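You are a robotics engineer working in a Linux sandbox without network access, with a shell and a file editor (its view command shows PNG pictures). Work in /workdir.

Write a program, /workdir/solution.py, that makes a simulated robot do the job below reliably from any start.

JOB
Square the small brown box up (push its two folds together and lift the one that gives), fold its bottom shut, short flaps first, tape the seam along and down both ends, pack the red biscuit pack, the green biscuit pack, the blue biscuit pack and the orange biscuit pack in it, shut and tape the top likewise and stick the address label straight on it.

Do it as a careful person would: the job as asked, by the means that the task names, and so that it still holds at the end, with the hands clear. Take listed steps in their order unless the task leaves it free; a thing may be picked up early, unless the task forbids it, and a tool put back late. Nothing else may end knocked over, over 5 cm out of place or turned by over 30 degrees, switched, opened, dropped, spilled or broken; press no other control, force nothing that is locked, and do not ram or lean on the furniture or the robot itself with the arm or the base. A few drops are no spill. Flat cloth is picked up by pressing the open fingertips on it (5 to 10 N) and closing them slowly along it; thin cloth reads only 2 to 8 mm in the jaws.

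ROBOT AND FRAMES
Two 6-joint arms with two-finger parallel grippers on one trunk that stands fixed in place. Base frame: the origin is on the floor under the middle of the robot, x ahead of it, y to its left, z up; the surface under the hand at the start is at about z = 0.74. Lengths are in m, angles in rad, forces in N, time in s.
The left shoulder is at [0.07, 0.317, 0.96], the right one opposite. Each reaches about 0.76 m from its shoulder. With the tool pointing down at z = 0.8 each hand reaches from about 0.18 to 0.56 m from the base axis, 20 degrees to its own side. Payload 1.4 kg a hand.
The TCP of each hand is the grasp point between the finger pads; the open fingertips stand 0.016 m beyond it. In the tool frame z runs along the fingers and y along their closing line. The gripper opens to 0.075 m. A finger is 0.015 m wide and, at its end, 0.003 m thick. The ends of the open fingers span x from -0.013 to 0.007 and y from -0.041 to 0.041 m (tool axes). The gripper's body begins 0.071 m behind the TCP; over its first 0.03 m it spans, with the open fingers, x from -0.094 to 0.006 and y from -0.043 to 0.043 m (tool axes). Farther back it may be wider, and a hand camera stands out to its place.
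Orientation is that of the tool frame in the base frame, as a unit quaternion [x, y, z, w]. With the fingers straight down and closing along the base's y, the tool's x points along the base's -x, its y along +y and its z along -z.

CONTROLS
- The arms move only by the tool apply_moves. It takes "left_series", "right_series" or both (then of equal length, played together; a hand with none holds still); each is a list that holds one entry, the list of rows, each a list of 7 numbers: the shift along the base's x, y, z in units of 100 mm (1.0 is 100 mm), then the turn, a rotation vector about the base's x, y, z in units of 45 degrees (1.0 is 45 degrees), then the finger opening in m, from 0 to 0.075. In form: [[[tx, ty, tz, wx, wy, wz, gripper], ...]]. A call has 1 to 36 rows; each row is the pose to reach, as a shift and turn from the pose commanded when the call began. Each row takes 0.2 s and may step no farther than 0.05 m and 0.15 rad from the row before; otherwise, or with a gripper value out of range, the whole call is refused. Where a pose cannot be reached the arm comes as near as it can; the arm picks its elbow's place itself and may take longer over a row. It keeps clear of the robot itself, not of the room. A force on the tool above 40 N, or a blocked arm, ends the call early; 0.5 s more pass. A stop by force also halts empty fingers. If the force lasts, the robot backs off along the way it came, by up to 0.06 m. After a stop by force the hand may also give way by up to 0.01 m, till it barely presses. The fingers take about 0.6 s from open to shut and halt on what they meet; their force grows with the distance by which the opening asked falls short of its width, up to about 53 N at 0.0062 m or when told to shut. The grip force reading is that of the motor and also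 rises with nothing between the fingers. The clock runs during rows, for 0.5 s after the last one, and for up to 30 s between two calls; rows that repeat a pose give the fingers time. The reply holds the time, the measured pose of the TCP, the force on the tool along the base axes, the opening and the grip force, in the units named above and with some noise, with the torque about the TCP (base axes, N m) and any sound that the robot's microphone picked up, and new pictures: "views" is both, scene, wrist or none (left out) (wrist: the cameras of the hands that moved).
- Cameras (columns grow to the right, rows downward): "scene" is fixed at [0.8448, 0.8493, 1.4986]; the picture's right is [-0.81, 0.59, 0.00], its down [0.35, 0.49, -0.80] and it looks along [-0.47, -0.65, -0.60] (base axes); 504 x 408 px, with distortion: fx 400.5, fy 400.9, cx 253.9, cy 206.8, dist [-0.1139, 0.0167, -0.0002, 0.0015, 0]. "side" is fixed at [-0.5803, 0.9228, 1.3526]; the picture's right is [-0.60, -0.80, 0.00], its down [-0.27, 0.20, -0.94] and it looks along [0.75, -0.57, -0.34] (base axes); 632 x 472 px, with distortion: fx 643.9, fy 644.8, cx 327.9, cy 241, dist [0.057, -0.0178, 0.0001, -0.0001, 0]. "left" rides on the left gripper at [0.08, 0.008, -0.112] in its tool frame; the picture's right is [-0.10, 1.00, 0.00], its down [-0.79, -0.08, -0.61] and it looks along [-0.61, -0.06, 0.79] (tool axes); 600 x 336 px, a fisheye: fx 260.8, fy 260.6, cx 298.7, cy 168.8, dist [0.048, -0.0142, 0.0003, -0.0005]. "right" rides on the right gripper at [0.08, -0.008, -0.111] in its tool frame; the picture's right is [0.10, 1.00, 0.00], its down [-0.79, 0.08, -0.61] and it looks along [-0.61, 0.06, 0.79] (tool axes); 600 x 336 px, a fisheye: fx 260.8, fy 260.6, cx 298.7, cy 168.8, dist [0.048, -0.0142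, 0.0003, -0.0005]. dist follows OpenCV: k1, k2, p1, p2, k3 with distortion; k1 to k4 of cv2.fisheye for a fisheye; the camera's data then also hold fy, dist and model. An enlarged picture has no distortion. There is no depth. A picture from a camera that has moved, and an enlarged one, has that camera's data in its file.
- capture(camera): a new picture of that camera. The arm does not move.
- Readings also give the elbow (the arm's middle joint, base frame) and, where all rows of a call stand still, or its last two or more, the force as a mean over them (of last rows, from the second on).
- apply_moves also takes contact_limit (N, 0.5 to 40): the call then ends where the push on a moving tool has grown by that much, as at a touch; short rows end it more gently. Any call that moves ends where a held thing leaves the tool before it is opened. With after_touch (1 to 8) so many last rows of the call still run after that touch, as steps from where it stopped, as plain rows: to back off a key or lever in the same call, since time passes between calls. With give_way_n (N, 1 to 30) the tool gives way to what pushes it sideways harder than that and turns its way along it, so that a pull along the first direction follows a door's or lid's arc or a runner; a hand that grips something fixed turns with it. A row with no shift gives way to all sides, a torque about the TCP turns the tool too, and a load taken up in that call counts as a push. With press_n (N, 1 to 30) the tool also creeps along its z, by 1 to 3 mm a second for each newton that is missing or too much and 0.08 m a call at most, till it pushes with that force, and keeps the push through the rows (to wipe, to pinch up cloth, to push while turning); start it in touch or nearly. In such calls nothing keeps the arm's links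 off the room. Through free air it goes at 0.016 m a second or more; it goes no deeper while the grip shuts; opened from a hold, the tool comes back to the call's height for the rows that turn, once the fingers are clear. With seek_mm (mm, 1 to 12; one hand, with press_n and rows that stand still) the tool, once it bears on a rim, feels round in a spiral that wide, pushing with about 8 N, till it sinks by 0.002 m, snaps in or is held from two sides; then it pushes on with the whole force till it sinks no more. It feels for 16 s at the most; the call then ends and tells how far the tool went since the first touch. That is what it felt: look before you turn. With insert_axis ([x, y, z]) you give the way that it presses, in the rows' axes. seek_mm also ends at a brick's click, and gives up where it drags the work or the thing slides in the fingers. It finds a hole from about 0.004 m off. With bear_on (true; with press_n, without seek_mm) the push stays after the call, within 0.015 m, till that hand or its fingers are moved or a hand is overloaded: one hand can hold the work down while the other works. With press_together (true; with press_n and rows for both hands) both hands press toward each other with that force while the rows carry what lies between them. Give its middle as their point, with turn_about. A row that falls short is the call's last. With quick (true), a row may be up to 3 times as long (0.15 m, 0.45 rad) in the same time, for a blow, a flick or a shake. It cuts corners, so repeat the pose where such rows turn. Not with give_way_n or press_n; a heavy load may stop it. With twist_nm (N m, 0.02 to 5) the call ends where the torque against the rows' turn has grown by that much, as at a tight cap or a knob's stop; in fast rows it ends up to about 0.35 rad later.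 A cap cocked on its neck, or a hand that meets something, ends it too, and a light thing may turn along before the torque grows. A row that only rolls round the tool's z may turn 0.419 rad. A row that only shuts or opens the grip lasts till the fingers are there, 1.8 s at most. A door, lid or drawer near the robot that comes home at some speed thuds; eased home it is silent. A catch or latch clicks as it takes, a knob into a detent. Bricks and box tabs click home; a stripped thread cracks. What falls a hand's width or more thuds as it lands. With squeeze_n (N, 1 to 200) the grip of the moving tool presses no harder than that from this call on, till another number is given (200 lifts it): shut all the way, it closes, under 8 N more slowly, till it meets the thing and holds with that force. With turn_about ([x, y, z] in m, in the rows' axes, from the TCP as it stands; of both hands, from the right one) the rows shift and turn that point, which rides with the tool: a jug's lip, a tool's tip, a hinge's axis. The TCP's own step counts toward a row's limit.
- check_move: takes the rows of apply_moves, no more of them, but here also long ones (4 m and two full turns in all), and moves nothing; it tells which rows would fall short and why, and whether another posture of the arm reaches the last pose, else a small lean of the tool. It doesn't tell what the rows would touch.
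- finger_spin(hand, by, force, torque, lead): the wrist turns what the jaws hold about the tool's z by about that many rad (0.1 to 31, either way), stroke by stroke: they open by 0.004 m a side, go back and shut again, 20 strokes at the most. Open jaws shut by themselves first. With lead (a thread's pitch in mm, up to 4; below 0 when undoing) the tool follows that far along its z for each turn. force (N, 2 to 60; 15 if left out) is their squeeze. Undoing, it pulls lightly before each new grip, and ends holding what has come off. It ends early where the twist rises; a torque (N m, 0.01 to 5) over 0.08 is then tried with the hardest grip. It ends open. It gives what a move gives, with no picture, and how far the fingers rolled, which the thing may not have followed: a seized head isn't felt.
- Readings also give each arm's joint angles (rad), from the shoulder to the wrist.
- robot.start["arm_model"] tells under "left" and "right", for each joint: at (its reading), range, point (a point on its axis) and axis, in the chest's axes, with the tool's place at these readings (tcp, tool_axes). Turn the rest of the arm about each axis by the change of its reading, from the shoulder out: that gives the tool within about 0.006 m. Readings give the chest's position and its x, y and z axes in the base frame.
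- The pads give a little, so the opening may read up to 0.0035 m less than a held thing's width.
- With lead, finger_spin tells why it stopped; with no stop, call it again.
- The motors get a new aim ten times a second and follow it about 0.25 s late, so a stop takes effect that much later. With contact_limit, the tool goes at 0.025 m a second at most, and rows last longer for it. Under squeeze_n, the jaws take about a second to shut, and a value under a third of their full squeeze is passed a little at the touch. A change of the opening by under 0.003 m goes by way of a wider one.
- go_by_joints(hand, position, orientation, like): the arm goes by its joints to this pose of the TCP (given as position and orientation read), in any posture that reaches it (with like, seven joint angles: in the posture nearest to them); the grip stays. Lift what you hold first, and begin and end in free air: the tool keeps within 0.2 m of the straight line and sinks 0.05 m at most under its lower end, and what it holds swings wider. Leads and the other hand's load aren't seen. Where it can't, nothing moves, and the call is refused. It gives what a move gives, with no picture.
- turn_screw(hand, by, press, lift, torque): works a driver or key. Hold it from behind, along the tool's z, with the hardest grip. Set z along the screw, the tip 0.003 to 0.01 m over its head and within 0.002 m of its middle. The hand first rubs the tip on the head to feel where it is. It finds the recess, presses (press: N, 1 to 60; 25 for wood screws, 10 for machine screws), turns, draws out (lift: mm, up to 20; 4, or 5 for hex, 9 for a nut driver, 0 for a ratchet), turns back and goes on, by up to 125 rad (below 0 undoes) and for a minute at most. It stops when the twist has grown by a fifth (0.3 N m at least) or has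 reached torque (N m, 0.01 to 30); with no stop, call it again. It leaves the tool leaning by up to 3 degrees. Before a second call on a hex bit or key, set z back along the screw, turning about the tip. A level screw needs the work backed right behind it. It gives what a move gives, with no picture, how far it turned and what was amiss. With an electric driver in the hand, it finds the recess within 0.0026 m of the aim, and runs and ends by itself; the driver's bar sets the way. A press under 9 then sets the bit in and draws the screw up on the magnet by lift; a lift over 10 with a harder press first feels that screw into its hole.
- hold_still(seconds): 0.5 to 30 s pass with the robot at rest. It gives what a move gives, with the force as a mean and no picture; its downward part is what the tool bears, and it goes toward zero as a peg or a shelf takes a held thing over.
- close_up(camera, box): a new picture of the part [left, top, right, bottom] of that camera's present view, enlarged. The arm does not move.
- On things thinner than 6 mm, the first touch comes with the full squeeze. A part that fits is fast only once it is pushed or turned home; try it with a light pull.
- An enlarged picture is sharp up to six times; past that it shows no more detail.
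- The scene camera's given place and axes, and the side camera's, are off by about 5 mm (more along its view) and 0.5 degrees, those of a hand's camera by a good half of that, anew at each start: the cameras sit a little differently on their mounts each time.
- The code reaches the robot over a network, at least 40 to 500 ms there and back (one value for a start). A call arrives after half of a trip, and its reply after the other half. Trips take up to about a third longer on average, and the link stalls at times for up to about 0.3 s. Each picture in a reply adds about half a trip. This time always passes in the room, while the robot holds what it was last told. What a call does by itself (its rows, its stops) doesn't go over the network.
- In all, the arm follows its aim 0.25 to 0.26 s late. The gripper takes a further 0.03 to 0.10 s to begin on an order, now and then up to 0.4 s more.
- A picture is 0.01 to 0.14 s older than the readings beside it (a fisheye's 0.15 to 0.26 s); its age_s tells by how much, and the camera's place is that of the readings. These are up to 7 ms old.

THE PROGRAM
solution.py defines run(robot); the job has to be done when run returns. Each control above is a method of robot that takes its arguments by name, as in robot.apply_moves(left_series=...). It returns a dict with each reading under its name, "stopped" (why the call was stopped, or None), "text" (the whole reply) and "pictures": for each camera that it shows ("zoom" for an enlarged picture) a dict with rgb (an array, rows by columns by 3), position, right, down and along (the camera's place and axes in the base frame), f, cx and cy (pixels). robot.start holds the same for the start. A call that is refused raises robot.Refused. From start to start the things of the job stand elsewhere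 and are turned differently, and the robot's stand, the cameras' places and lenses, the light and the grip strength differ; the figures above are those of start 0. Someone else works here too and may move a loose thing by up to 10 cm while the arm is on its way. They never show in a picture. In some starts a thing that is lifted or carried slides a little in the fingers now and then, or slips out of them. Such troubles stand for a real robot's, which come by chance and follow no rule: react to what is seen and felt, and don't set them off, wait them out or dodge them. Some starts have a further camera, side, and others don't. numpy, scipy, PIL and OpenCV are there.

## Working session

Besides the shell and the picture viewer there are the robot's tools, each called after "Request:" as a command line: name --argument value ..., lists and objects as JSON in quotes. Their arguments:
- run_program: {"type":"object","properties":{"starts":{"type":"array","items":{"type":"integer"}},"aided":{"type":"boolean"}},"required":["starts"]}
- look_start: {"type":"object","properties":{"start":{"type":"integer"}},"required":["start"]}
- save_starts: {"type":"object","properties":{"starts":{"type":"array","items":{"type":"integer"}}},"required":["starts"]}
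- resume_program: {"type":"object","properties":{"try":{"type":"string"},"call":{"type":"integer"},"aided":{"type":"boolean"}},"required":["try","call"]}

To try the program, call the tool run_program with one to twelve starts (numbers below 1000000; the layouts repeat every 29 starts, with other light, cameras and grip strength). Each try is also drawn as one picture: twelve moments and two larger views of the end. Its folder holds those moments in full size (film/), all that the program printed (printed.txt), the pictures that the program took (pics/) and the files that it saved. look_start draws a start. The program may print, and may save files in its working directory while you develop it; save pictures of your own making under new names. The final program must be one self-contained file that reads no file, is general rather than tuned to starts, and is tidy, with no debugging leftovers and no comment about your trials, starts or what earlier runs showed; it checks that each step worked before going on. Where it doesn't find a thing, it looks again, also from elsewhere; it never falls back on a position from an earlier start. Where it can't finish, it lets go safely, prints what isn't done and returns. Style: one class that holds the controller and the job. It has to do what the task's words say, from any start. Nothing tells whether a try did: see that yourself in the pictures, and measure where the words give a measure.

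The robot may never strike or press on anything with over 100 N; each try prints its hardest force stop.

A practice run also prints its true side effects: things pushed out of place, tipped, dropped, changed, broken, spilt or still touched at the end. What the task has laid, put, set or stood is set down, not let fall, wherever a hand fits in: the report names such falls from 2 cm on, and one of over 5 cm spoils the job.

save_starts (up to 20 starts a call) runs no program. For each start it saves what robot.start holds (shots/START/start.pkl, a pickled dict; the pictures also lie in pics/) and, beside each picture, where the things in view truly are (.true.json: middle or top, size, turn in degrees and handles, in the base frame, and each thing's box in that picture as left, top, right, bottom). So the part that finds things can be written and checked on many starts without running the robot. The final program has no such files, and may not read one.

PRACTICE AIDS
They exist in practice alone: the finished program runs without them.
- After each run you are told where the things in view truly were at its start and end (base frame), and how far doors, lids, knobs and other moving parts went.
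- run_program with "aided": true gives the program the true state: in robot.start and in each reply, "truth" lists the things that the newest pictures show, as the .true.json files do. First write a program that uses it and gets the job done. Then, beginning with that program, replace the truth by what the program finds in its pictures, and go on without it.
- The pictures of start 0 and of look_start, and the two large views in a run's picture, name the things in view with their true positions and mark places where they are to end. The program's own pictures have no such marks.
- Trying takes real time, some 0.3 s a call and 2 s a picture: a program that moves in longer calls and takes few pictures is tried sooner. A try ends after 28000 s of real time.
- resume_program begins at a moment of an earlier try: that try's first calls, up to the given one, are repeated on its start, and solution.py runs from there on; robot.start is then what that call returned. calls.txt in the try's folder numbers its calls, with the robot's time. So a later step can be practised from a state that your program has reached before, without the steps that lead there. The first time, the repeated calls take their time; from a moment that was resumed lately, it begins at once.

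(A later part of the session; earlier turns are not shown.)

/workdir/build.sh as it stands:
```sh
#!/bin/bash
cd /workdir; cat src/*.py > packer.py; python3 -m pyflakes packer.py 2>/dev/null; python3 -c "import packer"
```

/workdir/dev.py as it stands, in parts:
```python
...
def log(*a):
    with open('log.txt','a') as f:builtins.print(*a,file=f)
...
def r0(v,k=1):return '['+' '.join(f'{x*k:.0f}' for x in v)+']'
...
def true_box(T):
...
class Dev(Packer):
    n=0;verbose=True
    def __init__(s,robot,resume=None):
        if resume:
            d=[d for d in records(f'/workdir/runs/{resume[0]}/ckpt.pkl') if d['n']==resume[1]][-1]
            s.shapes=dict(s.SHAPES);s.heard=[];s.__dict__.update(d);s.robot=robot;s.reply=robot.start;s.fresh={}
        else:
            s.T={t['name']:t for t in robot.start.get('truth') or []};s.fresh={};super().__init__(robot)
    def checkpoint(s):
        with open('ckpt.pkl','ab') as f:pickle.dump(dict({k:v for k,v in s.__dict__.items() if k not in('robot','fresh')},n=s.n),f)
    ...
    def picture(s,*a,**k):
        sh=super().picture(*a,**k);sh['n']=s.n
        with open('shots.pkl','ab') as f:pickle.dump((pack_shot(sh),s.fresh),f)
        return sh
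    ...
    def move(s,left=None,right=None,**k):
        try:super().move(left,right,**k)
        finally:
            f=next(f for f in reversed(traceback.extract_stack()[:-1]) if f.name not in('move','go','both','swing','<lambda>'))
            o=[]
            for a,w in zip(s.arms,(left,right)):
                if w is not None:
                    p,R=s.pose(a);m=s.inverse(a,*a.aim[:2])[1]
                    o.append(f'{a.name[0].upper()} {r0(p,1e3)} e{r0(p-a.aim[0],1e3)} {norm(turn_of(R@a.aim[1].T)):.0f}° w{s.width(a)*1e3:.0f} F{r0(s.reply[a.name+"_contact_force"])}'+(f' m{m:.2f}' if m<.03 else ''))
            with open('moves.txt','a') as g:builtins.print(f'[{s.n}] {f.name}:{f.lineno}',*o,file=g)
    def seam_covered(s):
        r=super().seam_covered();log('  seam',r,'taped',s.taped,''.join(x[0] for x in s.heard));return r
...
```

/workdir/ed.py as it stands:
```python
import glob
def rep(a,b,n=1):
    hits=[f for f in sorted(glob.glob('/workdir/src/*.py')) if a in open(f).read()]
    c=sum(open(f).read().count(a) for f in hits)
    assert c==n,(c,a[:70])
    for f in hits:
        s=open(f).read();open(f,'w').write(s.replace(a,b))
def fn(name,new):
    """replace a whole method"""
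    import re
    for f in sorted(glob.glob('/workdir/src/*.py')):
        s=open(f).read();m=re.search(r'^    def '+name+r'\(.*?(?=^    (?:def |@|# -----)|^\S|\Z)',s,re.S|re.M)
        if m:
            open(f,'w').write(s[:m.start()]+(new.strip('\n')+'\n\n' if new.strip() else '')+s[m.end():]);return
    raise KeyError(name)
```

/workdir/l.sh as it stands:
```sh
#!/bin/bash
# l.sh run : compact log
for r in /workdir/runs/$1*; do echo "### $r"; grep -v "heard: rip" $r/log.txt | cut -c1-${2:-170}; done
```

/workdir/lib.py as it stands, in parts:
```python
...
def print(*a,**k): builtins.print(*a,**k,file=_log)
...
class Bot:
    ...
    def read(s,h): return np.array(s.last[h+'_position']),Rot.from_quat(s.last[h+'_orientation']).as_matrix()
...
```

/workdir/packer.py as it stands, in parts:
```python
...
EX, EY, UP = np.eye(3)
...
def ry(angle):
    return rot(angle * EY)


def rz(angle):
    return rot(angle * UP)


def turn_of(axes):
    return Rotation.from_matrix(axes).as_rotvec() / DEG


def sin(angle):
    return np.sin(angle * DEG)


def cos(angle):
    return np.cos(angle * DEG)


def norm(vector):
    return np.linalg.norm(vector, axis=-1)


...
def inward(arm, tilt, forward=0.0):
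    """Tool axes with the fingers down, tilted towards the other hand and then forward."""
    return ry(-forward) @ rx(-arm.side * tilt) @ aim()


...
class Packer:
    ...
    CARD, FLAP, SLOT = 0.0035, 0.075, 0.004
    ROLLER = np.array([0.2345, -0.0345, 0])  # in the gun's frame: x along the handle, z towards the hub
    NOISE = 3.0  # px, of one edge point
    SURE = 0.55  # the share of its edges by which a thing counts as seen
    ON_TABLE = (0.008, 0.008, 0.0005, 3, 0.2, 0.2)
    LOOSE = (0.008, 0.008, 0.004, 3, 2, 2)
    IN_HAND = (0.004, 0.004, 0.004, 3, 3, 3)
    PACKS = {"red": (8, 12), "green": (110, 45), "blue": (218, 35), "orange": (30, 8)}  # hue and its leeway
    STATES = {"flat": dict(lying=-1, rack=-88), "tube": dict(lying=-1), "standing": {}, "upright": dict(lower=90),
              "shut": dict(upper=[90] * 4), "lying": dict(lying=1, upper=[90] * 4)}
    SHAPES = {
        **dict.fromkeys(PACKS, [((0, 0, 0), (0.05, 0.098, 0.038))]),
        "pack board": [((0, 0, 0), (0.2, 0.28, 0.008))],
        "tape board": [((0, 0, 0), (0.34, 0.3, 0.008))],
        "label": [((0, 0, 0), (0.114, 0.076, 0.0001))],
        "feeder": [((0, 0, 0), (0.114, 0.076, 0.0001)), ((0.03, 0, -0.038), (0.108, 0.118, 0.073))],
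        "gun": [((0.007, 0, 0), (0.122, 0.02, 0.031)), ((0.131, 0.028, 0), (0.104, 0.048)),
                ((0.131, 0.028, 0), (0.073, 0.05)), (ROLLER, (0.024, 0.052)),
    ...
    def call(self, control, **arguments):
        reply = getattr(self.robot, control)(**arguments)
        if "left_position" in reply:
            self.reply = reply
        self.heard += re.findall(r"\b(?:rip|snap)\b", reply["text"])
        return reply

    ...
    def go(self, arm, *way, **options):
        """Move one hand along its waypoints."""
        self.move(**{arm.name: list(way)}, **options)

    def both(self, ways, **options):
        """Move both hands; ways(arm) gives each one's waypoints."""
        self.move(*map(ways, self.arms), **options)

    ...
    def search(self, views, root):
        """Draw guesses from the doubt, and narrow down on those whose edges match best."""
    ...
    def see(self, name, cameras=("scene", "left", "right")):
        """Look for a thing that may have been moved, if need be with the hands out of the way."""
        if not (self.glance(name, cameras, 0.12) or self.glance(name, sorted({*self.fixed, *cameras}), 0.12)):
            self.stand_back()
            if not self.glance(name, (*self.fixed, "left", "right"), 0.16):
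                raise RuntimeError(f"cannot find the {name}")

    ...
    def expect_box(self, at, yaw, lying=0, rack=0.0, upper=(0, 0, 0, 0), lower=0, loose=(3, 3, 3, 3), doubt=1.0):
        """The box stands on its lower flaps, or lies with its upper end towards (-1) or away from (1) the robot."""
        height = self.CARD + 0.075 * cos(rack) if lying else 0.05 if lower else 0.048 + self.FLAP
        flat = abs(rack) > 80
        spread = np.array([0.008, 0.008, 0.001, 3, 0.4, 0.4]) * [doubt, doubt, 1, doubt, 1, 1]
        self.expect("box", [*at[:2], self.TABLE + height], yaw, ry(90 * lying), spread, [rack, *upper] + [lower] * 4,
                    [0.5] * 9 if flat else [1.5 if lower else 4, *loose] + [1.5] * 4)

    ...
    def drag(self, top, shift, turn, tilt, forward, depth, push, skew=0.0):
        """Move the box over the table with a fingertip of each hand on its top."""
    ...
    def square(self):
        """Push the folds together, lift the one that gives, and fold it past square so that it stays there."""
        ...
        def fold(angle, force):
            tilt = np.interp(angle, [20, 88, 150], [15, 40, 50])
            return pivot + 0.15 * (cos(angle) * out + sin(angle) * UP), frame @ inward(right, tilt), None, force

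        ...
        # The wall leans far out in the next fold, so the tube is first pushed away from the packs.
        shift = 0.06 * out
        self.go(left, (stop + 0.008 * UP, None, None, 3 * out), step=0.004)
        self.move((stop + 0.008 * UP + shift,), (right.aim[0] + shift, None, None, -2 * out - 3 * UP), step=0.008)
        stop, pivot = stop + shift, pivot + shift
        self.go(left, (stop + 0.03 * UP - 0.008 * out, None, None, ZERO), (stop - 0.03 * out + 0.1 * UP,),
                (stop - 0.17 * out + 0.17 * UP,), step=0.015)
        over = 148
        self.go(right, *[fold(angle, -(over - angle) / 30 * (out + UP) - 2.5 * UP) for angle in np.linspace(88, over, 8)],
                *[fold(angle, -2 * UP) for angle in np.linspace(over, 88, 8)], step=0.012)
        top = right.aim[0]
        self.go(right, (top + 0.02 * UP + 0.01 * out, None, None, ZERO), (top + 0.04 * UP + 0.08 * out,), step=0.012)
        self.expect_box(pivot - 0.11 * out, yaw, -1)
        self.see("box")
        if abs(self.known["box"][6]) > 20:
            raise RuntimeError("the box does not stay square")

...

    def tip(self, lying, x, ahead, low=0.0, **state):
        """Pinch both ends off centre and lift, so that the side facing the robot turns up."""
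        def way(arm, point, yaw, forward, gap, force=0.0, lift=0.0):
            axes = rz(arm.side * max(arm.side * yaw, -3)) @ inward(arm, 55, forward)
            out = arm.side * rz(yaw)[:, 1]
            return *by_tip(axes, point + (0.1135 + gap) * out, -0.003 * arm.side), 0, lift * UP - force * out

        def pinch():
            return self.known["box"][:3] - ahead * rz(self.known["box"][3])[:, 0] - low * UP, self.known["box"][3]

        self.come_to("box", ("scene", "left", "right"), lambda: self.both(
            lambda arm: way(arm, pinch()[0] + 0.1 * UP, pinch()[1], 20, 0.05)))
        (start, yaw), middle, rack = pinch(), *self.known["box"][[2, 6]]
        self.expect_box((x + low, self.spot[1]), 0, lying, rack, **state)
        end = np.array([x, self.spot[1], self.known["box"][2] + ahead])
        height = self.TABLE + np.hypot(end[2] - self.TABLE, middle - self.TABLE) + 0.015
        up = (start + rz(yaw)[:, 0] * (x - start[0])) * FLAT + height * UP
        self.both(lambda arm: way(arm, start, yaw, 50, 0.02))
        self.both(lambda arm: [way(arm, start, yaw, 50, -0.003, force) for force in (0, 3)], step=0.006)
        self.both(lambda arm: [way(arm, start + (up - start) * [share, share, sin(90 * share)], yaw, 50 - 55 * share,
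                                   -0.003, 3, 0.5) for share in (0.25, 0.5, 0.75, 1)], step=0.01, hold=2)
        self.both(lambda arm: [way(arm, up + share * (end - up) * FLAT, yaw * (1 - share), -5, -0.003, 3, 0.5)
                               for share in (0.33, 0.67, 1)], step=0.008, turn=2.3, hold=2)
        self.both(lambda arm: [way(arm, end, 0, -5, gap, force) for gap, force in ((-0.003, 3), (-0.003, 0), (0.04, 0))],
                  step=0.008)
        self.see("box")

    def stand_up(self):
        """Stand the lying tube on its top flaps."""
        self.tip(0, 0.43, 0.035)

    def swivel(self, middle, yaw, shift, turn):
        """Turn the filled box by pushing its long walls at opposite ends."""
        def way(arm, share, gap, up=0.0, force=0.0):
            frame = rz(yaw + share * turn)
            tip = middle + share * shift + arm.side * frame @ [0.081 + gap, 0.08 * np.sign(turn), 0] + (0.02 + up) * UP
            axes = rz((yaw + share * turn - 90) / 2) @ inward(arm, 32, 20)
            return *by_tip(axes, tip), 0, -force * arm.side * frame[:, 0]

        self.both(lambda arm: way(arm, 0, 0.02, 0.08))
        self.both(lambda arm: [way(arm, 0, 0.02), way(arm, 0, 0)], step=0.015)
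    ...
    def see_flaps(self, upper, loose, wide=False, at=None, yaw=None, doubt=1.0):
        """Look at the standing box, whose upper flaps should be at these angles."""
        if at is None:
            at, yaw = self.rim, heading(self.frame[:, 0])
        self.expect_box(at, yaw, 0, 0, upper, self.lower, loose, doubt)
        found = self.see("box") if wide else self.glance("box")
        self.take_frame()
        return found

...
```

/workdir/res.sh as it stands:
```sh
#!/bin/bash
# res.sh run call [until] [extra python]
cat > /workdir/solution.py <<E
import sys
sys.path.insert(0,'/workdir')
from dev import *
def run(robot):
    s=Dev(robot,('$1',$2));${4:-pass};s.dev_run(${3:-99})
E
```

```bash
cd /workdir && cat > /tmp/e.py <<'E'
from ed import *
rep('''        self.go(right, *[fold(angle, -(over - angle) / 30 * (out + UP) - 2.5 * UP) for angle in np.linspace(88, over, 8)],
                *[fold(angle, -2 * UP) for angle in np.linspace(over, 88, 8)], step=0.012)
''','''        self.go(right, *[fold(angle, -(over - angle) / 30 * (out + UP) - 2.5 * UP) for angle in np.linspace(88, over, 8)],
                step=0.012)
        self.go(right, *[fold(angle, -2 * UP) for angle in np.linspace(over, 88, 8)], step=0.012)
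''')
E
PYTHONPATH=. python3 /tmp/e.py; ./build.sh
python3 - <<'E'
s=open('/workdir/dev.py').read()
s=s.replace("""            with open('moves.txt','a') as g:builtins.print(f'[{s.n}] {f.name}:{f.lineno}',*o,file=g)
""","""            if f.name in s.spy:
                s.picture('scene',s.known['box'][:3],.25)
                if 'side' in s.fixed and s.side:s.picture('side',s.known['box'][:3],.25)
                b=true_box(s.fresh)
                if b:o.append(f'| {r0(b[0],1e3)} th {b[2]:.0f} R {r0(turn_of(b[1]@s.R0.T)) if s.R0 is not None else ""}');s.R0=b[1] if s.R0 is None else s.R0
            with open('moves.txt','a') as g:builtins.print(f'[{s.n}] {f.name}:{f.lineno}',*o,file=g)
""").replace("n=0;verbose=True","n=0;verbose=True;spy=();R0=None;side=False")
open('/workdir/dev.py','w').write(s)
E
./res.sh 065_start10 44 3 "s.spy=('square','tip');s.limit=0"; cat solution.py
```

```text
import sys
sys.path.insert(0,'/workdir')
from dev import *
def run(robot):
    s=Dev(robot,('065_start10',44));s.spy=('square','tip');s.limit=0;s.dev_run(3)
```

Request:
resume_program --try "065_start10" --call 44 --aided true

```text
start 10: the program ran to its end; ended at 166 s after 73 calls; force stops 0; side effects: none; picture: runs/066_start10/film.png
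truly, at the start (base frame, m): small brown box middle [0.427, 0.123, 0.742], turned -80.0 degrees; red biscuit pack middle [0.376, 0.363, 0.767], turned 69.0 degrees; small brown box inside top [0.385, 0.115, 0.818], turned -80.0 degrees; green biscuit pack middle [0.468, 0.336, 0.767], turned 72.0 degrees; blue biscuit pack middle [0.417, 0.501, 0.767], turned 75.0 degrees; orange biscuit pack middle [0.509, 0.474, 0.767], turned 78.0 degrees; address label middle [0.503, -0.435, 0.823], turned -90.0 degrees; small brown box back bottom flap middle [0.368, -0.04, 0.751], turned to 0.0 degrees (shut 90.0, open 0.0); pack board middle [0.443, 0.418, 0.744], turned -16.0 degrees; small brown box front bottom flap middle [0.342, 0.107, 0.742], turned to 0.0 degrees (shut 90.0, open 0.0); small brown box left bottom flap middle [0.339, 0.143, 0.748], turned to 0.0 degrees (shut 90.0, open 0.0); small brown box back wall middle [0.453, -0.025, 0.751], turned to 178.0 degrees (shut 90.0, open 0.0); small brown box left wall middle [0.42, 0.157, 0.748], turned to 2.0 degrees (shut 90.0, open 0.0); small brown box back top flap middle [0.538, -0.009, 0.751], turned to 0.0 degrees (shut 90.0, open 0.0); small brown box front top flap middle [0.512, 0.138, 0.742], turned to 0.0 degrees (shut 90.0, open 0.0); small brown box left top flap middle [0.502, 0.172, 0.748], turned to 0.0 degrees (shut 90.0, open 0.0)
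truly, at the end (base frame, m): small brown box middle [0.351, 0.032, 0.864], turned -89.0 degrees; red biscuit pack middle [0.376, 0.363, 0.767], turned 69.0 degrees; small brown box inside top [0.428, 0.032, 0.906], turned -89.0 degrees; green biscuit pack middle [0.468, 0.336, 0.767], turned 72.0 degrees; blue biscuit pack middle [0.417, 0.501, 0.767], turned 75.0 degrees; orange biscuit pack middle [0.509, 0.474, 0.767], turned 78.0 degrees; address label middle [0.503, -0.435, 0.823], turned -90.0 degrees; small brown box right wall middle [0.429, -0.082, 0.864], turned to 88.5 degrees (shut 90.0, open 0.0); small brown box right bottom flap middle [0.429, -0.081, 0.946], turned to 0.0 degrees (shut 90.0, open 0.0); small brown box left wall middle [0.427, 0.142, 0.864], turned to 88.5 degrees (shut 90.0, open 0.0); small brown box left bottom flap middle [0.427, 0.142, 0.946], turned to 0.0 degrees (shut 90.0, open 0.0); small brown box right top flap middle [0.429, -0.081, 0.782], turned to 0.0 degrees (shut 90.0, open 0.0); small brown box left top flap middle [0.427, 0.141, 0.782], turned to 1.3 degrees (shut 90.0, open 0.0); small brown box back wall middle [0.505, 0.029, 0.864], turned to 91.5 degrees (shut 90.0, open 0.0); small brown box back bottom flap middle [0.505, 0.029, 0.95], turned to 0.0 degrees (shut 90.0, open 0.0); small brown box front bottom flap middle [0.351, 0.032, 0.95], turned to 0.1 degrees (shut 90.0, open 0.0)
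truly, parts that move: small brown box back bottom flap turns from 90 (shut) to 0 (open) degrees: 0 at the start, 0 to 0 on the way, 0 at the end; small brown box front bottom flap turns from 90 (shut) to 0 (open) degrees: 0 at the start, 0 to 0.1 on the way, 0.1 at the end; small brown box left bottom flap turns from 90 (shut) to 0 (open) degrees: 0 at the start, 0 to 0 on the way, 0 at the end; small brown box back wall turns from 90 (shut) to 0 (open) degrees: 178 at the start, 45 to 178 on the way, 91.5 at the end; small brown box left wall turns from 90 (shut) to 0 (open) degrees: 2 at the start, 2 to 135 on the way, 88.5 at the end; small brown box back top flap turns from 90 (shut) to 0 (open) degrees: 0 at the start, 0 to 0 on the way, 0 at the end; small brown box front top flap turns from 90 (shut) to 0 (open) degrees: 0 at the start, 0 to 0.1 on the way, 0.1 at the end; small brown box left top flap turns from 90 (shut) to 0 (open) degrees: 0 at the start, 0 to 4.6 on the way, 1.3 at the end
```

```bash
cd /workdir; grep -E "square|tip" runs/066_start10/moves.txt | tail -14 | cut -c1-190; echo; for r in 062_start0 062_start1 062_start2 062_start5 063_start0 063_start1 063_start4 065_start9 065_start11; do echo $r $(grep -A40 "^== 1" runs/$r/log.txt | grep -oE "th [6-9][0-9]" | head -4); done
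```

```text
[70] square:903 L [355 223 755] e[-1 -3 1] 2° w0 F[2 15 11] R [367 -140 788] e[1 11 1] 1° w16 F[-1 -11 -4] | [358 42 760] th 2 R [-2 -0 1]
[76] square:903 L [356 224 755] e[-1 -3 1] 2° w0 F[4 22 11] R [366 -138 793] e[0 13 6] 2° w17 F[2 -14 -2] | [358 43 763] th 14 R [2 -0 1]
[82] square:915 L [357 228 754] e[-0 1 0] 2° w0 F[4 8 8] R [366 -3 912] e[-1 -6 5] 1° w16 F[-5 -8 7] | [356 115 824] th 94 R [3 0 1]
[84] square:919 L [354 227 761] e[-2 3 -2] 2° w0 F[5 9 -5] | [355 115 826] th 98 R [4 0 1]
[86] square:920 L [361 164 762] e[5 -0 0] 1° w0 F[-4 6 1] R [364 -57 909] e[-4 0 2] 1° w15 F[7 0 5] | [355 51 827] th 105 R [5 -0 -1]
[88] square:922 L [357 336 925] e[2 1 1] 0° w0 F[-5 -4 -1] | [355 51 818] th 100 R [0 -0 -2]
[90] square:925 R [373 82 866] e[6 8 29] 5° w15 F[-4 -7 10] | [362 155 796] th 135 R [-0 -0 0]
[92] square:927 R [369 -57 911] e[0 1 4] 1° w15 F[7 3 3] | [355 63 818] th 93 R [0 0 0]
[94] square:929 R [367 -136 947] e[-2 1 -0] 0° w16 F[-1 1 -4] | [355 50 818] th 84 R [-0 -0 0]
[105] tip:958 L [300 191 814] e[-16 -2 -8] 5° w0 F[-0 2 2] R [304 -107 810] e[-16 -3 -12] 5° w0 F[2 -2 3] | [355 50 818] th 84 R [-0 -0 0]
[107] tip:959 L [313 172 818] e[-4 2 -4] 1° w0 F[-1 8 5] R [328 -83 823] e[8 -2 1] 2° w0 F[-2 -8 5] | [361 49 818] th 84 R [0 0 2]
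[109] tip:960 L [426 173 938] e[-2 2 0] 1° w0 F[-8 1 -2] R [430 -82 937] e[-2 -2 -1] 1° w0 F[-10 -1 -1] | [426 49 891] th 89 R [-3 88 -2]
[111] tip:962 L [433 157 937] e[3 2 -1] 1° w0 F[-9 2 0] R [427 -97 933] e[-4 -2 -5] 1° w0 F[7 -2 -2] | [429 34 888] th 89 R [-1 88 -3]
[113] tip:964 L [430 198 906] e[-0 -1 1] 0° w0 F[-8 -4 0] R [429 -137 906] e[-1 1 1] 0° w0 F[-9 2 0] | [428 30 864] th 88 R [-1 90 -0]

062_start0 th 81 th 81 th 83 th 83
062_start1 th 80 th 80 th 91 th 91
062_start2 th 81 th 81 th 91 th 91
062_start5 th 81 th 81 th 76 th 76
063_start0 th 81 th 81 th 83 th 83
063_start1 th 80 th 80 th 88 th 88
063_start4 th 80 th 80 th 71 th 71
065_start9 th 80 th 80 th 79 th 79
065_start11 th 80 th 80 th 62 th 62
```

```bash
cd /workdir && cat > /tmp/e.py <<'E'
from ed import *
rep('''    def tip(self, lying, x, ahead, low=0.0, **state):
        """Pinch both ends off centre and lift, so that the side facing the robot turns up."""
        def way(arm, point, yaw, forward, gap, force=0.0, lift=0.0):
            axes = rz(arm.side * max(arm.side * yaw, -3)) @ inward(arm, 55, forward)
            out = arm.side * rz(yaw)[:, 1]
''','''    def tip(self, lying, x, ahead, low=0.0, skew=0.0, **state):
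        """Pinch both ends off centre and lift, so that the side facing the robot turns up."""
        def way(arm, point, yaw, forward, gap, force=0.0, lift=0.0):
            axes = rz(arm.side * max(arm.side * yaw, -3)) @ inward(arm, 55, forward)
            out = arm.side * rz(yaw)[:, 1]
            point = point - arm.side * skew * rz(yaw) @ ry((50 - forward) * 90 / 55) @ UP
''')
rep('''        """Stand the lying tube on its top flaps."""
        self.tip(0, 0.43, 0.035)
''','''        """Stand the lying tube on its top flaps. The right hand pinches higher, which keeps the tube square."""
        self.tip(0, 0.43, 0.03, skew=0.011)
''')
rep('''        self.both(lambda arm: way(arm, start, yaw, 50, 0.02))
''','''        self.both(lambda arm: way(arm, start, yaw, 50, 0.025), hold=2)
''')
rep('''np.linspace(88, over, 8)],
                step=0.012)''','''np.linspace(88, over, 8)],
                step=0.012, hold=2)''')
E
PYTHONPATH=. python3 /tmp/e.py; ./build.sh; ./res.sh 065_start10 83 3 "s.spy=('tip',);s.limit=0"
```

```text
(no output)
```

Request:
resume_program --try "065_start10" --call 83 --aided true

```text
start 10: the program ran to its end; ended at 168 s after 19 calls; force stops 0; side effects: none; picture: runs/067_start10/film.png
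truly, at the start (base frame, m): small brown box middle [0.427, 0.123, 0.742], turned -80.0 degrees; red biscuit pack middle [0.376, 0.363, 0.767], turned 69.0 degrees; small brown box inside top [0.385, 0.115, 0.818], turned -80.0 degrees; green biscuit pack middle [0.468, 0.336, 0.767], turned 72.0 degrees; blue biscuit pack middle [0.417, 0.501, 0.767], turned 75.0 degrees; orange biscuit pack middle [0.509, 0.474, 0.767], turned 78.0 degrees; address label middle [0.503, -0.435, 0.823], turned -90.0 degrees; small brown box back bottom flap middle [0.368, -0.04, 0.751], turned to 0.0 degrees (shut 90.0, open 0.0); pack board middle [0.443, 0.418, 0.744], turned -16.0 degrees; small brown box front bottom flap middle [0.342, 0.107, 0.742], turned to 0.0 degrees (shut 90.0, open 0.0); small brown box left bottom flap middle [0.339, 0.143, 0.748], turned to 0.0 degrees (shut 90.0, open 0.0); small brown box back wall middle [0.453, -0.025, 0.751], turned to 178.0 degrees (shut 90.0, open 0.0); small brown box left wall middle [0.42, 0.157, 0.748], turned to 2.0 degrees (shut 90.0, open 0.0); small brown box back top flap middle [0.538, -0.009, 0.751], turned to 0.0 degrees (shut 90.0, open 0.0); small brown box front top flap middle [0.512, 0.138, 0.742], turned to 0.0 degrees (shut 90.0, open 0.0); small brown box left top flap middle [0.502, 0.172, 0.748], turned to 0.0 degrees (shut 90.0, open 0.0)
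truly, at the end (base frame, m): small brown box middle [0.35, 0.031, 0.864], turned -91.0 degrees; red biscuit pack middle [0.376, 0.363, 0.767], turned 69.0 degrees; small brown box inside top [0.427, 0.03, 0.906], turned -91.0 degrees; green biscuit pack middle [0.468, 0.336, 0.767], turned 72.0 degrees; blue biscuit pack middle [0.417, 0.501, 0.767], turned 75.0 degrees; orange biscuit pack middle [0.509, 0.474, 0.767], turned 78.0 degrees; address label middle [0.503, -0.435, 0.823], turned -90.0 degrees; small brown box right wall middle [0.426, -0.078, 0.864], turned to 92.9 degrees (shut 90.0, open 0.0); small brown box left wall middle [0.428, 0.146, 0.864], turned to 92.9 degrees (shut 90.0, open 0.0); small brown box right bottom flap middle [0.426, -0.078, 0.946], turned to 0.0 degrees (shut 90.0, open 0.0); small brown box left bottom flap middle [0.428, 0.146, 0.946], turned to 0.0 degrees (shut 90.0, open 0.0); small brown box right top flap middle [0.426, -0.078, 0.782], turned to 0.0 degrees (shut 90.0, open 0.0); small brown box left top flap middle [0.428, 0.145, 0.782], turned to 1.1 degrees (shut 90.0, open 0.0); small brown box back wall middle [0.504, 0.037, 0.864], turned to 87.1 degrees (shut 90.0, open 0.0); red tape gun middle [0.456, -0.273, 0.777], turned 5.0 degrees; small brown box back bottom flap middle [0.504, 0.037, 0.95], turned to 0.0 degrees (shut 90.0, open 0.0)
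truly, parts that move: small brown box back bottom flap turns from 90 (shut) to 0 (open) degrees: 0 at the start, 0 to 0 on the way, 0 at the end; small brown box front bottom flap turns from 90 (shut) to 0 (open) degrees: 0 at the start, 0 to 0.1 on the way, 0.1 at the end; small brown box left bottom flap turns from 90 (shut) to 0 (open) degrees: 0 at the start, 0 to 0 on the way, 0 at the end; small brown box back wall turns from 90 (shut) to 0 (open) degrees: 178 at the start, 79.2 to 178 on the way, 87.1 at the end; small brown box left wall turns from 90 (shut) to 0 (open) degrees: 2 at the start, 2 to 100.8 on the way, 92.9 at the end; small brown box back top flap turns from 90 (shut) to 0 (open) degrees: 0 at the start, 0 to 0 on the way, 0 at the end; small brown box front top flap turns from 90 (shut) to 0 (open) degrees: 0 at the start, 0 to 0.1 on the way, 0.1 at the end; small brown box left top flap turns from 90 (shut) to 0 (open) degrees: 0 at the start, 0 to 4.4 on the way, 1.1 at the end
```

```bash
cd /workdir; grep -E "tip" runs/067_start10/moves.txt | cut -c1-190; cat runs/067_start10/log.txt | cut -c1-150;  ./res.sh 065_start7 125 3 "s.spy=('tip',);s.limit=0"
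```

```text
[90] tip:959 L [329 206 809] e[-5 -1 -2] 1° w0 F[2 3 4] R [331 -102 828] e[-4 -2 -5] 1° w0 F[1 -2 3] | [366 59 818] th 80 R 
[92] tip:960 L [329 181 807] e[-5 2 -3] 1° w0 F[-1 7 5] R [342 -73 834] e[7 -2 1] 2° w0 F[-3 -6 4] | [372 59 819] th 88 R [0 0 0]
[94] tip:961 L [418 180 935] e[-2 0 2] 1° w0 F[-9 1 -2] R [440 -73 933] e[-2 -2 -1] 1° w0 F[-11 -2 -1] | [421 59 892] th 93 R [-0 99 -2]
[96] tip:963 L [419 156 927] e[-0 1 -7] 1° w0 F[7 5 -1] R [441 -97 933] e[-1 -1 -0] 0° w0 F[-6 -2 -2] | [422 33 887] th 93 R [-2 99 -4]
[98] tip:965 L [419 198 901] e[-1 -1 1] 0° w0 F[-9 -4 0] R [441 -138 901] e[-1 1 1] 0° w0 F[-10 3 -1] | [427 34 864] th 93 R [-0 90 -1]
== 2 stand it on end call 83 t=146
  [88] find box slr 0.88 1s at [370 54 817] ypr [0 -0 0] rack -9 up [-1 0 0 -0] | err [3 -5 -0] yaw -0.7 th 80 Bb=0 Bt=0 Lb=0 Lt=1 Rb=0 Rt=0
  [102] find box slr 0.83 1s at [433 29 865] ypr [-1 0 -0] rack 3 up [3 -1 -0 1] | err [6 -5 1] yaw -0.0 th 93 Bb=0 Lb=0 Lt=1 Rb=0 Rt=0
== end call 102 t=167
```

```bash
cd /workdir && for r in 062_start0 062_start1 062_start5; do echo "## $r"; grep -v "heard: rip" runs/$r/log.txt | tail -5 | cut -c1-220; tail -4 runs/$r/moves.txt | cut -c1-120; done; grep -E "^==" runs/065_start9/log.txt | awk '{printf "%s:%s ",$2,$(NF-1)}'; echo; grep -E "^==" runs/065_start11/log.txt | awk '{printf "%s:%s ",$2,$(NF-1)}'; grep -E "square" runs/065_start7/moves.txt | head -8 | cut -c1-130
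```

```text
## 062_start0
== 15 fill call 316 t=559
  [320] find red l 0.80 0s at [498 410 767] ypr [59 -0 0] | err [0.1 8.3 -0.2] yaw 0.5 tilt 0
  [330] find red l 0.63 0s at [313 278 759] ypr [59 -0 -0] | err [7.3 1.4 -0.0] yaw -0.2 tilt 0
  [333] TEXT ['stopped in row 4 (left hand): the held thing left the tool; the commanded pose is now the measured one']
FAILED RuntimeError('stopped in row 4 (left hand): the held thing left the tool; the commanded pose is now the measured one') ['fill:1285', 'pack:1258', 'grab_pack:1232', 'go:301', 'move:83', 'move:297']
[328] come_to:671 L [345 260 877] e[-2 1 0] 1° w72 F[-6 3 -1]
[331] grab_pack:1227 L [346 259 774] e[-2 1 -3] 0° w72 F[0 1 3]
[332] grab_pack:1228 L [347 258 773] e[-2 1 -4] 1° w49 F[0 2 3]
[333] grab_pack:1232 L [345 259 860] e[0 0 0] 0° w24 F[0 0 -0]
## 062_start1
  [301] find box sr 0.76 2s at [400 29 790] ypr [-1 -0 0] rack 1 up [-0 1 -0 1] | err [2 3 -0] yaw -0.2 th 90 Bb=90 Bt=1 Fb=90 Ft=-0 Lt=1 Rt=2
  [303] find red l 0.71 0s at [396 73 964] ypr [-1 -0 0] | err [0.2 3.5 -1.5] yaw 1.0 tilt 8
  [311] find red sl 0.83 0s at [435 85 766] ypr [-1 -0 -0] | err [1.1 5.9 0.4] yaw 1.5 tilt 0
  [314] find green l 0.83 0s at [534 341 767] ypr [6 0 0] | err [2.4 4.0 -0.2] yaw -0.1 tilt 0
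FAILED RuntimeError('missed the green pack') ['fill:1285', 'pack:1255', 'grab_pack:1230']
[308] pack:1276 L [400 34 962] e[-0 -1 -5] 1° w59 F[-5 3 -3]
[312] come_to:671 L [529 381 885] e[-2 1 0] 1° w72 F[0 0 2]
[315] grab_pack:1227 L [528 382 803] e[-2 2 18] 1° w72 F[5 -0 12]
[316] grab_pack:1228 L [533 382 782] e[3 3 -2] 1° w0 F[0 -1 2]
## 062_start5
  [270] find box slr 0.85 1s at [444 31 818] ypr [0 -0 -0] rack -1 up [90 90 90 90] | err [10 -2 -0] yaw -0.2 th 89 Fb=90 Ft=0 Lb=90 Lt=0 Rb=90 Rt=0
  [279] find box slr 0.79 1s at [399 29 790] ypr [-0 0 -0] rack 1 up [2 1 0 1] | err [11 -3 0] yaw 0.4 th 89 Bt=1 Ft=0 Lb=90 Lt=2 Rb=90 Rt=0
== 15 fill call 279 t=464
  [283] find red l 0.83 0s at [607 381 767] ypr [-80 0 0] | err [12.7 -1.6 0.1] yaw 0.2 tilt 0
FAILED RuntimeError('the red pack is out of reach') ['fill:1285', 'pack:1258', 'grab_pack:1224', 'come_to:671', '<lambda>:1224', 'grip:1222']
[287] bring_near:1243 L [456 216 775] e[-4 0 -2] 1° w49 F[1 0 2]
[288] let_go:714 L [457 216 775] e[-3 -0 -2] 0° w49 F[-0 2 4]
[289] let_go:715 L [457 216 774] e[-3 0 -3] 1° w72 F[-2 1 2]
[290] bring_near:1245 L [465 214 880] e[4 -2 3] 1° w72 F[-0 0 -2]
0:0 1:44 2:83 3:97 4:115 5:128 6:249 7:271 8:286 9:310 10:339 11:365 12:391 13:404 14:530 15:548 16:556 17:578 end:593 
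0:0 1:44 2:106 3:120 4:138 5:151 6:271 7:293 8:308 9:346 10:372 11:400 12:424 13:437 14:563 15:581 16:589 17:611 end:626 [59] square:892 L [354 296 805] e[1 -0 0] 1° w0 F[-5 -1 1] R [327 -102 816] e[-1 -1 -2] 0° w15 F[4 1 1]
[60] square:893 L [352 295 756] e[-1 -2 9] 1° w0 F[-0 0 10] R [325 -102 761] e[-4 -1 8] 1° w15 F[-0 -2 11]
[61] square:895 R [328 -86 761] e[-3 -15 9] 3° w14 F[-4 -8 11]
[62] square:899 L [351 293 756] e[-1 -3 0] 2° w0 F[5 12 11] R [332 -75 763] e[4 11 2] 1° w15 F[1 -5 4]
[63] square:901 R [334 -75 788] e[6 12 2] 2° w15 F[1 -6 -4]
[64] square:903 L [350 292 757] e[-3 -4 1] 2° w0 F[6 15 10] R [335 -73 790] e[7 13 4] 2° w16 F[2 -10 -4]
[69] square:903 L [349 291 757] e[-3 -4 1] 2° w0 F[3 20 11] R [334 -72 791] e[7 14 5] 2° w16 F[2 -11 -3]
[74] square:903 L [352 295 757] e[0 0 0] 0° w0 F[2 2 2] R [333 -75 790] e[0 0 0] 0° w15 F[1 -2 -1]
```

```bash
cd /workdir && cat > /tmp/e.py <<'E'
from ed import *
rep('skew=0.011)','skew=0.009)')
fn('stand_up','''    def stand_up(self):
        """Stand the lying tube on its top flaps. The right hand pinches higher, which keeps the tube square."""
        for _ in range(3):
            middle, (yaw, _, _, rack) = self.known["box"][:3], self.known["box"][3:7]
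            shift = np.clip(middle, [0.33, self.spot[1] - 0.08, 0], [0.46, self.spot[1] + 0.1, 1]) - middle
            if abs(yaw) < 10 and norm(shift) < 0.01:
                break
            top = middle + (0.075 * cos(rack) + self.CARD) * UP + 0.075 * sin(rack) * rz(yaw)[:, 1]
            self.drag(top, 1.2 * shift, -1.2 * yaw, 25, 20, 0.002, (1, 1.5))
            self.expect_box(middle + shift, 0, -1, rack, doubt=2.5)
            self.see("box")
        self.tip(0, 0.43, 0.03, skew=0.009)
''')
rep('''self.expect_box((x + low, self.spot[1]), 0, lying, rack, **state)''','''self.expect_box((x + low, self.spot[1]), 0, lying, rack / 2, **state)''')
rep('''[0.5] * 9 if flat else [1.5 if lower else 4, *loose] + [1.5] * 4)''','''[0.5] * 9 if flat else [1.5 if lower or min(upper) > 80 else 7, *loose] + [1.5] * 4)''')
rep('''"tube": dict(lying=-1), "standing": {},''','''"tube": dict(lying=-1, rack=-12), "standing": dict(rack=-8),
             ''')
rep('''"upright": dict(lower=90),
              "shut": dict(upper=[90] * 4), "lying"''','''"upright": dict(lower=90), "shut": dict(upper=[90] * 4), "lying"''')
rep('''self.expect_box(pivot - 0.11 * out, yaw, -1)''','''self.expect_box(pivot - 0.11 * out, yaw, -1, -6)''')
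rep('''if abs(self.known["box"][6]) > 20:''','''if abs(self.known["box"][6]) > 26:''')
rep('''        self.expect_box(at, yaw, 0, 0, upper, self.lower, loose, doubt)
''','''        self.expect_box(at, yaw, 0, self.known["box"][6] / 2, upper, self.lower, loose, doubt)
''')
E
PYTHONPATH=. python3 /tmp/e.py; ./build.sh; grep -n "STATES = " -A2 packer.py
python3 - <<'E'
s=open('/workdir/dev.py').read()
s=s.replace("""    def seam_covered(s):""","""        if s.drops:
            key=(s.stage,f.name);s.seen=dict(s.seen);s.seen[key]=s.seen.get(key,0)+any(a.load is not None and w is not None for a,w in zip(s.arms,(left,right)))
            if key+(s.seen[key],) in s.drops:
                s.drops=[d for d in s.drops if d!=key+(s.seen[key],)];a=s.left if s.left.load else s.right
                s.call('apply_moves',**{a.name+'_series':[[[0]*6+[.075]]*5+[[0]*7]*5]});raise RuntimeError('injected drop')
    drops=();seen={};fakes={}
    def come_to(s,name,*a):
        if (s.stage,name) in s.fakes:
            s.fakes=dict(s.fakes);d=s.fakes.pop((s.stage,name));s.known=dict(s.known);v=s.known[name].copy();v[[0,1,3]]+=d;s.known[name]=v;log('  fake',name,d)
        super().come_to(name,*a)
    def seam_covered(s):""",1)
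open('/workdir/dev.py','w').write(s)
E
./res.sh 065_start11 308 12 "s.drops=[(8,'grab_pack',1),(9,'pack',1),(10,'above',1)];s.fakes={(11,'orange'):(.06,.07,15)};s.limit=8"
```

```text
105:    STATES = {"flat": dict(lying=-1, rack=-88), "tube": dict(lying=-1, rack=-12), "standing": dict(rack=-8),
106-              "upright": dict(lower=90), "shut": dict(upper=[90] * 4), "lying": dict(lying=1, upper=[90] * 4)}
107-    SHAPES = {
```

Request:
resume_program --try "065_start11" --call 308 --aided true

```text
start 11: the program ran to its end; ended at 908 s after 202 calls; force stops 0; side effects: biscuit pack blue was dropped, not set down; picture: runs/068_start11/film.png
truly, at the start (base frame, m): small brown box middle [0.432, 0.034, 0.742], turned -14.0 degrees; red biscuit pack middle [0.504, 0.47, 0.767], turned -106.0 degrees; small brown box inside top [0.422, -0.007, 0.818], turned -14.0 degrees; green biscuit pack middle [0.41, 0.488, 0.767], turned -103.0 degrees; blue biscuit pack middle [0.476, 0.329, 0.767], turned -100.0 degrees; orange biscuit pack middle [0.382, 0.347, 0.767], turned -97.0 degrees; address label middle [0.575, -0.533, 0.823], turned -86.0 degrees; small brown box left bottom flap middle [0.378, -0.038, 0.748], turned to 0.0 degrees (shut 90.0, open 0.0); small brown box front bottom flap middle [0.411, -0.05, 0.742], turned to 0.0 degrees (shut 90.0, open 0.0); small brown box left wall middle [0.398, 0.042, 0.748], turned to 2.0 degrees (shut 90.0, open 0.0); small brown box left top flap middle [0.418, 0.122, 0.748], turned to 0.0 degrees (shut 90.0, open 0.0); small brown box front top flap middle [0.453, 0.117, 0.742], turned to 0.0 degrees (shut 90.0, open 0.0); pack board middle [0.443, 0.408, 0.744], turned 169.0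 degrees; small brown box back bottom flap middle [0.557, -0.087, 0.751], turned to 0.0 degrees (shut 90.0, open 0.0); small brown box back wall middle [0.578, -0.003, 0.751], turned to 178.0 degrees (shut 90.0, open 0.0); small brown box back top flap middle [0.599, 0.081, 0.751], turned to 0.0 degrees (shut 90.0, open 0.0)
truly, at the end (base frame, m): small brown box middle [0.482, 0.023, 0.79], turned -92.0 degrees; red biscuit pack middle [0.445, 0.077, 0.766], turned -95.0 degrees; small brown box inside top [0.405, 0.026, 0.748], turned -92.0 degrees; green biscuit pack middle [0.435, -0.026, 0.766], turned 89.0 degrees; blue biscuit pack middle [0.382, 0.066, 0.772], turned -80.0 degrees; orange biscuit pack middle [0.381, -0.032, 0.789], turned -87.0 degrees; address label middle [0.575, -0.533, 0.823], turned -86.0 degrees; small brown box left top flap middle [0.409, 0.137, 0.872], turned to -0.9 degrees (shut 90.0, open 0.0); small brown box right top flap middle [0.4, -0.087, 0.872], turned to 0.3 degrees (shut 90.0, open 0.0); small brown box back top flap middle [0.328, 0.026, 0.876], turned to -0.6 degrees (shut 90.0, open 0.0); small brown box left wall middle [0.409, 0.136, 0.79], turned to 88.8 degrees (shut 90.0, open 0.0); small brown box right wall middle [0.4, -0.087, 0.79], turned to 88.8 degrees (shut 90.0, open 0.0); small brown box back wall middle [0.328, 0.026, 0.79], turned to 91.2 degrees (shut 90.0, open 0.0); small brown box left bottom flap middle [0.408, 0.098, 0.745], turned to 89.7 degrees (shut 90.0, open 0.0); red tape gun middle [0.453, -0.444, 0.777], turned 64.0 degrees; small brown box front top flap middle [0.482, 0.023, 0.876], turned to 0.0 degrees (shut 90.0, open 0.0)
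truly, parts that move: small brown box left bottom flap turns from 90 (shut) to 0 (open) degrees: 0 at the start, 0 to 117.6 on the way, 89.7 at the end; small brown box front bottom flap turns from 90 (shut) to 0 (open) degrees: 0 at the start, -1.5 to 90.3 on the way, 90 at the end; small brown box left wall turns from 90 (shut) to 0 (open) degrees: 2 at the start, 2 to 94.3 on the way, 88.8 at the end; small brown box left top flap turns from 90 (shut) to 0 (open) degrees: 0 at the start, -0.9 to 3.7 on the way, -0.9 at the end; small brown box front top flap turns from 90 (shut) to 0 (open) degrees: 0 at the start, -0.1 to 2.8 on the way, 0 at the end; small brown box back bottom flap turns from 90 (shut) to 0 (open) degrees: 0 at the start, -2.2 to 90.3 on the way, 90 at the end; small brown box back wall turns from 90 (shut) to 0 (open) degrees: 178 at the start, 85.7 to 178 on the way, 91.2 at the end; small brown box back top flap turns from 90 (shut) to 0 (open) degrees: 0 at the start, -1.6 to 1.8 on the way, -0.6 at the end
FAILED RuntimeError('giving up after four tries')
```

```bash
cd /workdir; ./l.sh 068 150
```

```text
### /workdir/runs/068_start11
== 8 pack the red pack call 308 t=557
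  [311] find red l 0.85 0s at [499 478 766] ypr [-16 -0 -0] | err [-5.5 7.7 -1.3] yaw 0.3 tilt 0
  [314] find red l 0.85 0s at [499 478 766] ypr [-16 -1 0] | err [-4.8 7.8 -1.2] yaw 0.4 tilt 0
RETRY [318] injected drop pack:1459 grab_pack:1399 go:307 move:101
  [331] find red sslr 0.92 6s at [499 474 765] ypr [-16 0 -1] | err [-5.7 4.2 -2.3] yaw 0.3 tilt 0
  [331] find red sslr 0.71 4s at [504 473 761] ypr [-16 3 -1] | err [-1.3 2.8 -5.5] yaw 0.2 tilt 0
  [334] find red l 0.85 0s at [501 477 765] ypr [-16 -0 -0] | err [-3.8 7.3 -2.3] yaw 0.2 tilt 0
  [337] find red l 0.85 0s at [501 478 766] ypr [-16 -1 0] | err [-4.1 7.9 -1.4] yaw 0.3 tilt 0
  [347] find red l 0.76 0s at [499 491 767] ypr [195 -0 0] | err [-5.1 6.1 0.1] yaw 0.2 tilt 0
  [351] find red l 0.75 0s at [499 489 770] ypr [195 -0 0] | err [-4.6 3.7 2.7] yaw -0.1 tilt 0
  [359] find box sr 0.83 0s at [400 29 790] ypr [-2 -0 0] rack 1 up [0 2 1 -0] | err [-5 4 0] yaw -0.3 th 89 Bb=90 Bt=1 Fb=90 Ft=0 Lt=1 Rt=0
  [361] find red l 0.71 0s at [399 68 955] ypr [0 -0 0] | err [-5.5 4.1 0.2] yaw 0.8 tilt 10
  [369] find red sl 0.76 0s at [439 82 767] ypr [-2 -0 0] | err [-5.2 5.4 0.6] yaw 2.2 tilt 0
== 9 pack the green pack call 369 t=671
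  [373] find green l 0.85 0s at [405 495 766] ypr [-13 -0 -0] | err [-4.6 7.4 -0.8] yaw 0.3 tilt 0
  [376] find green l 0.85 0s at [405 496 765] ypr [-12 -0 0] | err [-5.2 8.4 -1.7] yaw 0.7 tilt 0
  [381] TEXT ['heard: thud']
RETRY [381] injected drop pack:1463 go:307 move:101
  [394] find green sslr 0.89 3s at [404 494 764] ypr [-12 -0 -0] | err [-7.0 5.1 -2.9] yaw 0.0 tilt 0
  [394] find green sslr 0.65 3s at [402 495 764] ypr [-15 -4 3] | err [-9.0 6.2 -3.0] yaw -3.1 tilt 0
  [397] find green l 0.85 0s at [406 498 765] ypr [-11 -0 0] | err [-5.0 8.7 -1.7] yaw 0.6 tilt 0
  [400] find green l 0.85 0s at [405 498 765] ypr [-11 -0 0] | err [-5.5 9.1 -2.0] yaw 0.8 tilt 0
  [409] find box sr 0.81 0s at [400 29 790] ypr [-2 -0 0] rack 2 up [0 2 1 -0] | err [-5 4 0] yaw -0.3 th 89 Bb=90 Bt=1 Fb=90 Ft=0 Lt=1 Rt=0
  [411] find green l 0.80 0s at [395 -17 975] ypr [-0 -0 1] | err [-6.1 0.4 -3.2] yaw 0.4 tilt 6
  [419] find green sl 0.81 0s at [431 -21 765] ypr [0 -0 -1] | err [-4.9 3.3 -1.0] yaw 0.1 tilt 0
== 10 pack the blue pack call 419 t=763
  [422] find blue l 0.78 0s at [471 335 768] ypr [-10 0 -0] | err [-5.2 5.9 1.3] yaw 0.4 tilt 0
  [425] find blue l 0.77 0s at [470 335 768] ypr [-10 0 0] | err [-5.5 6.3 1.3] yaw 0.5 tilt 0
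  [431] TEXT ['heard: thud']
RETRY [431] injected drop pack:1464 come_to:106 come_to:695 above:1454
  [444] find blue sslr 0.77 3s at [381 68 768] ypr [9 -3 -5] | err [-0.6 0.6 -3.7] yaw -1.3 tilt 90
  [444] find blue sslr 0.77 3s at [378 69 771] ypr [12 -1 -1] | err [-4.3 2.1 -1.0] yaw 2.4 tilt 90
== 11 pack the orange pack call 444 t=806
  fake orange (0.06, 0.07, 15)
  [447] find orange l 0.00 (best 0.40) 0s at [436 421 767] ypr [8 -0 0] | err [54.5 74.0 0.0] yaw 14.9 tilt 0
  [451] find orange lss 0.90 1s at [376 351 765] ypr [-6 0 -1] | err [-6.2 4.0 -2.2] yaw 0.5 tilt 0
  [454] find orange l 0.78 0s at [376 350 766] ypr [-7 0 -1] | err [-6.0 3.5 -1.5] yaw 0.2 tilt 0
  [457] find orange l 0.85 0s at [375 350 766] ypr [-7 0 1] | err [-6.8 2.6 -1.3] yaw 0.2 tilt 0
  [465] find box sr 0.81 1s at [400 28 790] ypr [-2 -0 -0] rack 1 up [0 0 1 -0] | err [-5 4 0] yaw -0.2 th 89 Bb=90 Bt=1 Fb=90 Ft=0 Lt=-1 Rt=0
  [467] find orange l 0.71 0s at [392 -17 974] ypr [2 0 1] | err [-4.3 2.1 -1.3] yaw 0.6 tilt 6
  [475] find orange sl 0.00 (best 0.54) 0s at [377 -23 812] ypr [-2 0 0] | err [-3.8 9.1 22.8] yaw -5.4 tilt 31
  [481] find orange sslr 0.00 (best 0.52) 4s at [377 -23 764] ypr [0 0 0] | err [-3.8 9.1 -25.0] yaw -3.0 tilt 31
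  [481] find orange sslr 0.00 (best 0.53) 3s at [377 -23 770] ypr [0 0 0] | err [-3.8 9.1 -19.0] yaw -3.0 tilt 31
  [487] find orange sslr 0.56 4s at [374 -43 768] ypr [-90 -0 1] | err [-7.2 -10.8 -21.3] yaw 87.5 tilt 31
  [487] find orange sslr 0.57 3s at [386 -43 771] ypr [-1 -1 0] | err [5.4 -11.1 -18.1] yaw -4.1 tilt 31
RETRY [487] the orange pack does not lie in the box pack:1484
RETRY [494] the orange pack is out of reach pack:1459 grab_pack:1395 come_to:106 come_to:695
RETRY [501] the orange pack is out of reach pack:1459 grab_pack:1395 come_to:106 come_to:695
RETRY [508] the orange pack is out of reach pack:1459 grab_pack:1395 come_to:106 come_to:695
FAILED RuntimeError('giving up after four tries') ['attempt:1592']
```

```bash
cd /workdir && python3 - <<'E'
import glob,os,time
for d in sorted(glob.glob('runs/06[2-8]*')):
    fs=glob.glob(d+'/**',recursive=True);t=sorted(os.path.getmtime(f) for f in fs)
    n=len(open(d+'/calls.txt').readlines());p=len(glob.glob(d+'/pics/*.png'))
    print(d[5:],time.strftime('%H:%M:%S',time.gmtime(t[0])),time.strftime('%H:%M:%S',time.gmtime(t[-1])),f'{(t[-1]-t[0])/60:.1f}min calls {n} pics {p}')
E
grep -c . runs/065_start9/moves.txt; python3 - <<'E'
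import re,collections
c=collections.Counter();t=collections.Counter()
for l in open('/workdir/runs/065_start9/log.txt'):
    m=re.search(r'find (.+?) ([lrs]+) [\d.]+ (?:\(.*\) )?(\d+)s',l)
    if m:c[m.group(1)]+=len(m.group(2));t[m.group(1)]+=int(m.group(3))
print(c,t)
E
```

```text
062_start0 00:00:00 07:12:11 29966832.2min calls 335 pics 116
062_start1 00:00:00 07:11:14 29966831.2min calls 318 pics 109
062_start2 00:00:00 07:28:31 29966848.5min calls 616 pics 188
062_start5 00:00:00 07:09:57 29966830.0min calls 292 pics 100
063_start0 00:00:00 08:43:38 29966923.6min calls 624 pics 203
063_start1 00:00:00 08:40:05 29966920.1min calls 590 pics 187
063_start4 00:00:00 08:40:07 29966920.1min calls 612 pics 193
063_start6 00:00:00 08:34:29 29966914.5min calls 631 pics 260
064_start8 00:00:00 10:12:32 29967012.5min calls 765 pics 255
065_start10 00:00:00 10:42:47 29967042.8min calls 169 pics 69
065_start11 00:00:00 11:05:12 29967065.2min calls 626 pics 194
065_start6 00:00:00 10:42:19 29967042.3min calls 178 pics 72
065_start7 00:00:00 10:47:46 29967047.8min calls 236 pics 88
065_start9 00:00:00 11:04:41 29967064.7min calls 593 pics 182
066_start10 00:00:00 11:39:33 29967099.6min calls 117 pics 40
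067_start10 00:00:00 11:44:02 29967104.0min calls 102 pics 12
068_start11 00:00:00 12:08:17 29967128.3min calls 510 pics 55
309
Counter({'box': 95, 'gun': 39, 'green': 7, 'red': 6, 'blue': 6, 'orange': 6, 'label': 3, 'feeder': 2, 'tape board': 1, 'pack board': 1}) Counter({'box': 64, 'gun': 34, 'red': 3, 'green': 3, 'blue': 3, 'orange': 2, 'label': 1, 'feeder': 0, 'tape board': 0, 'pack board': 0})
```

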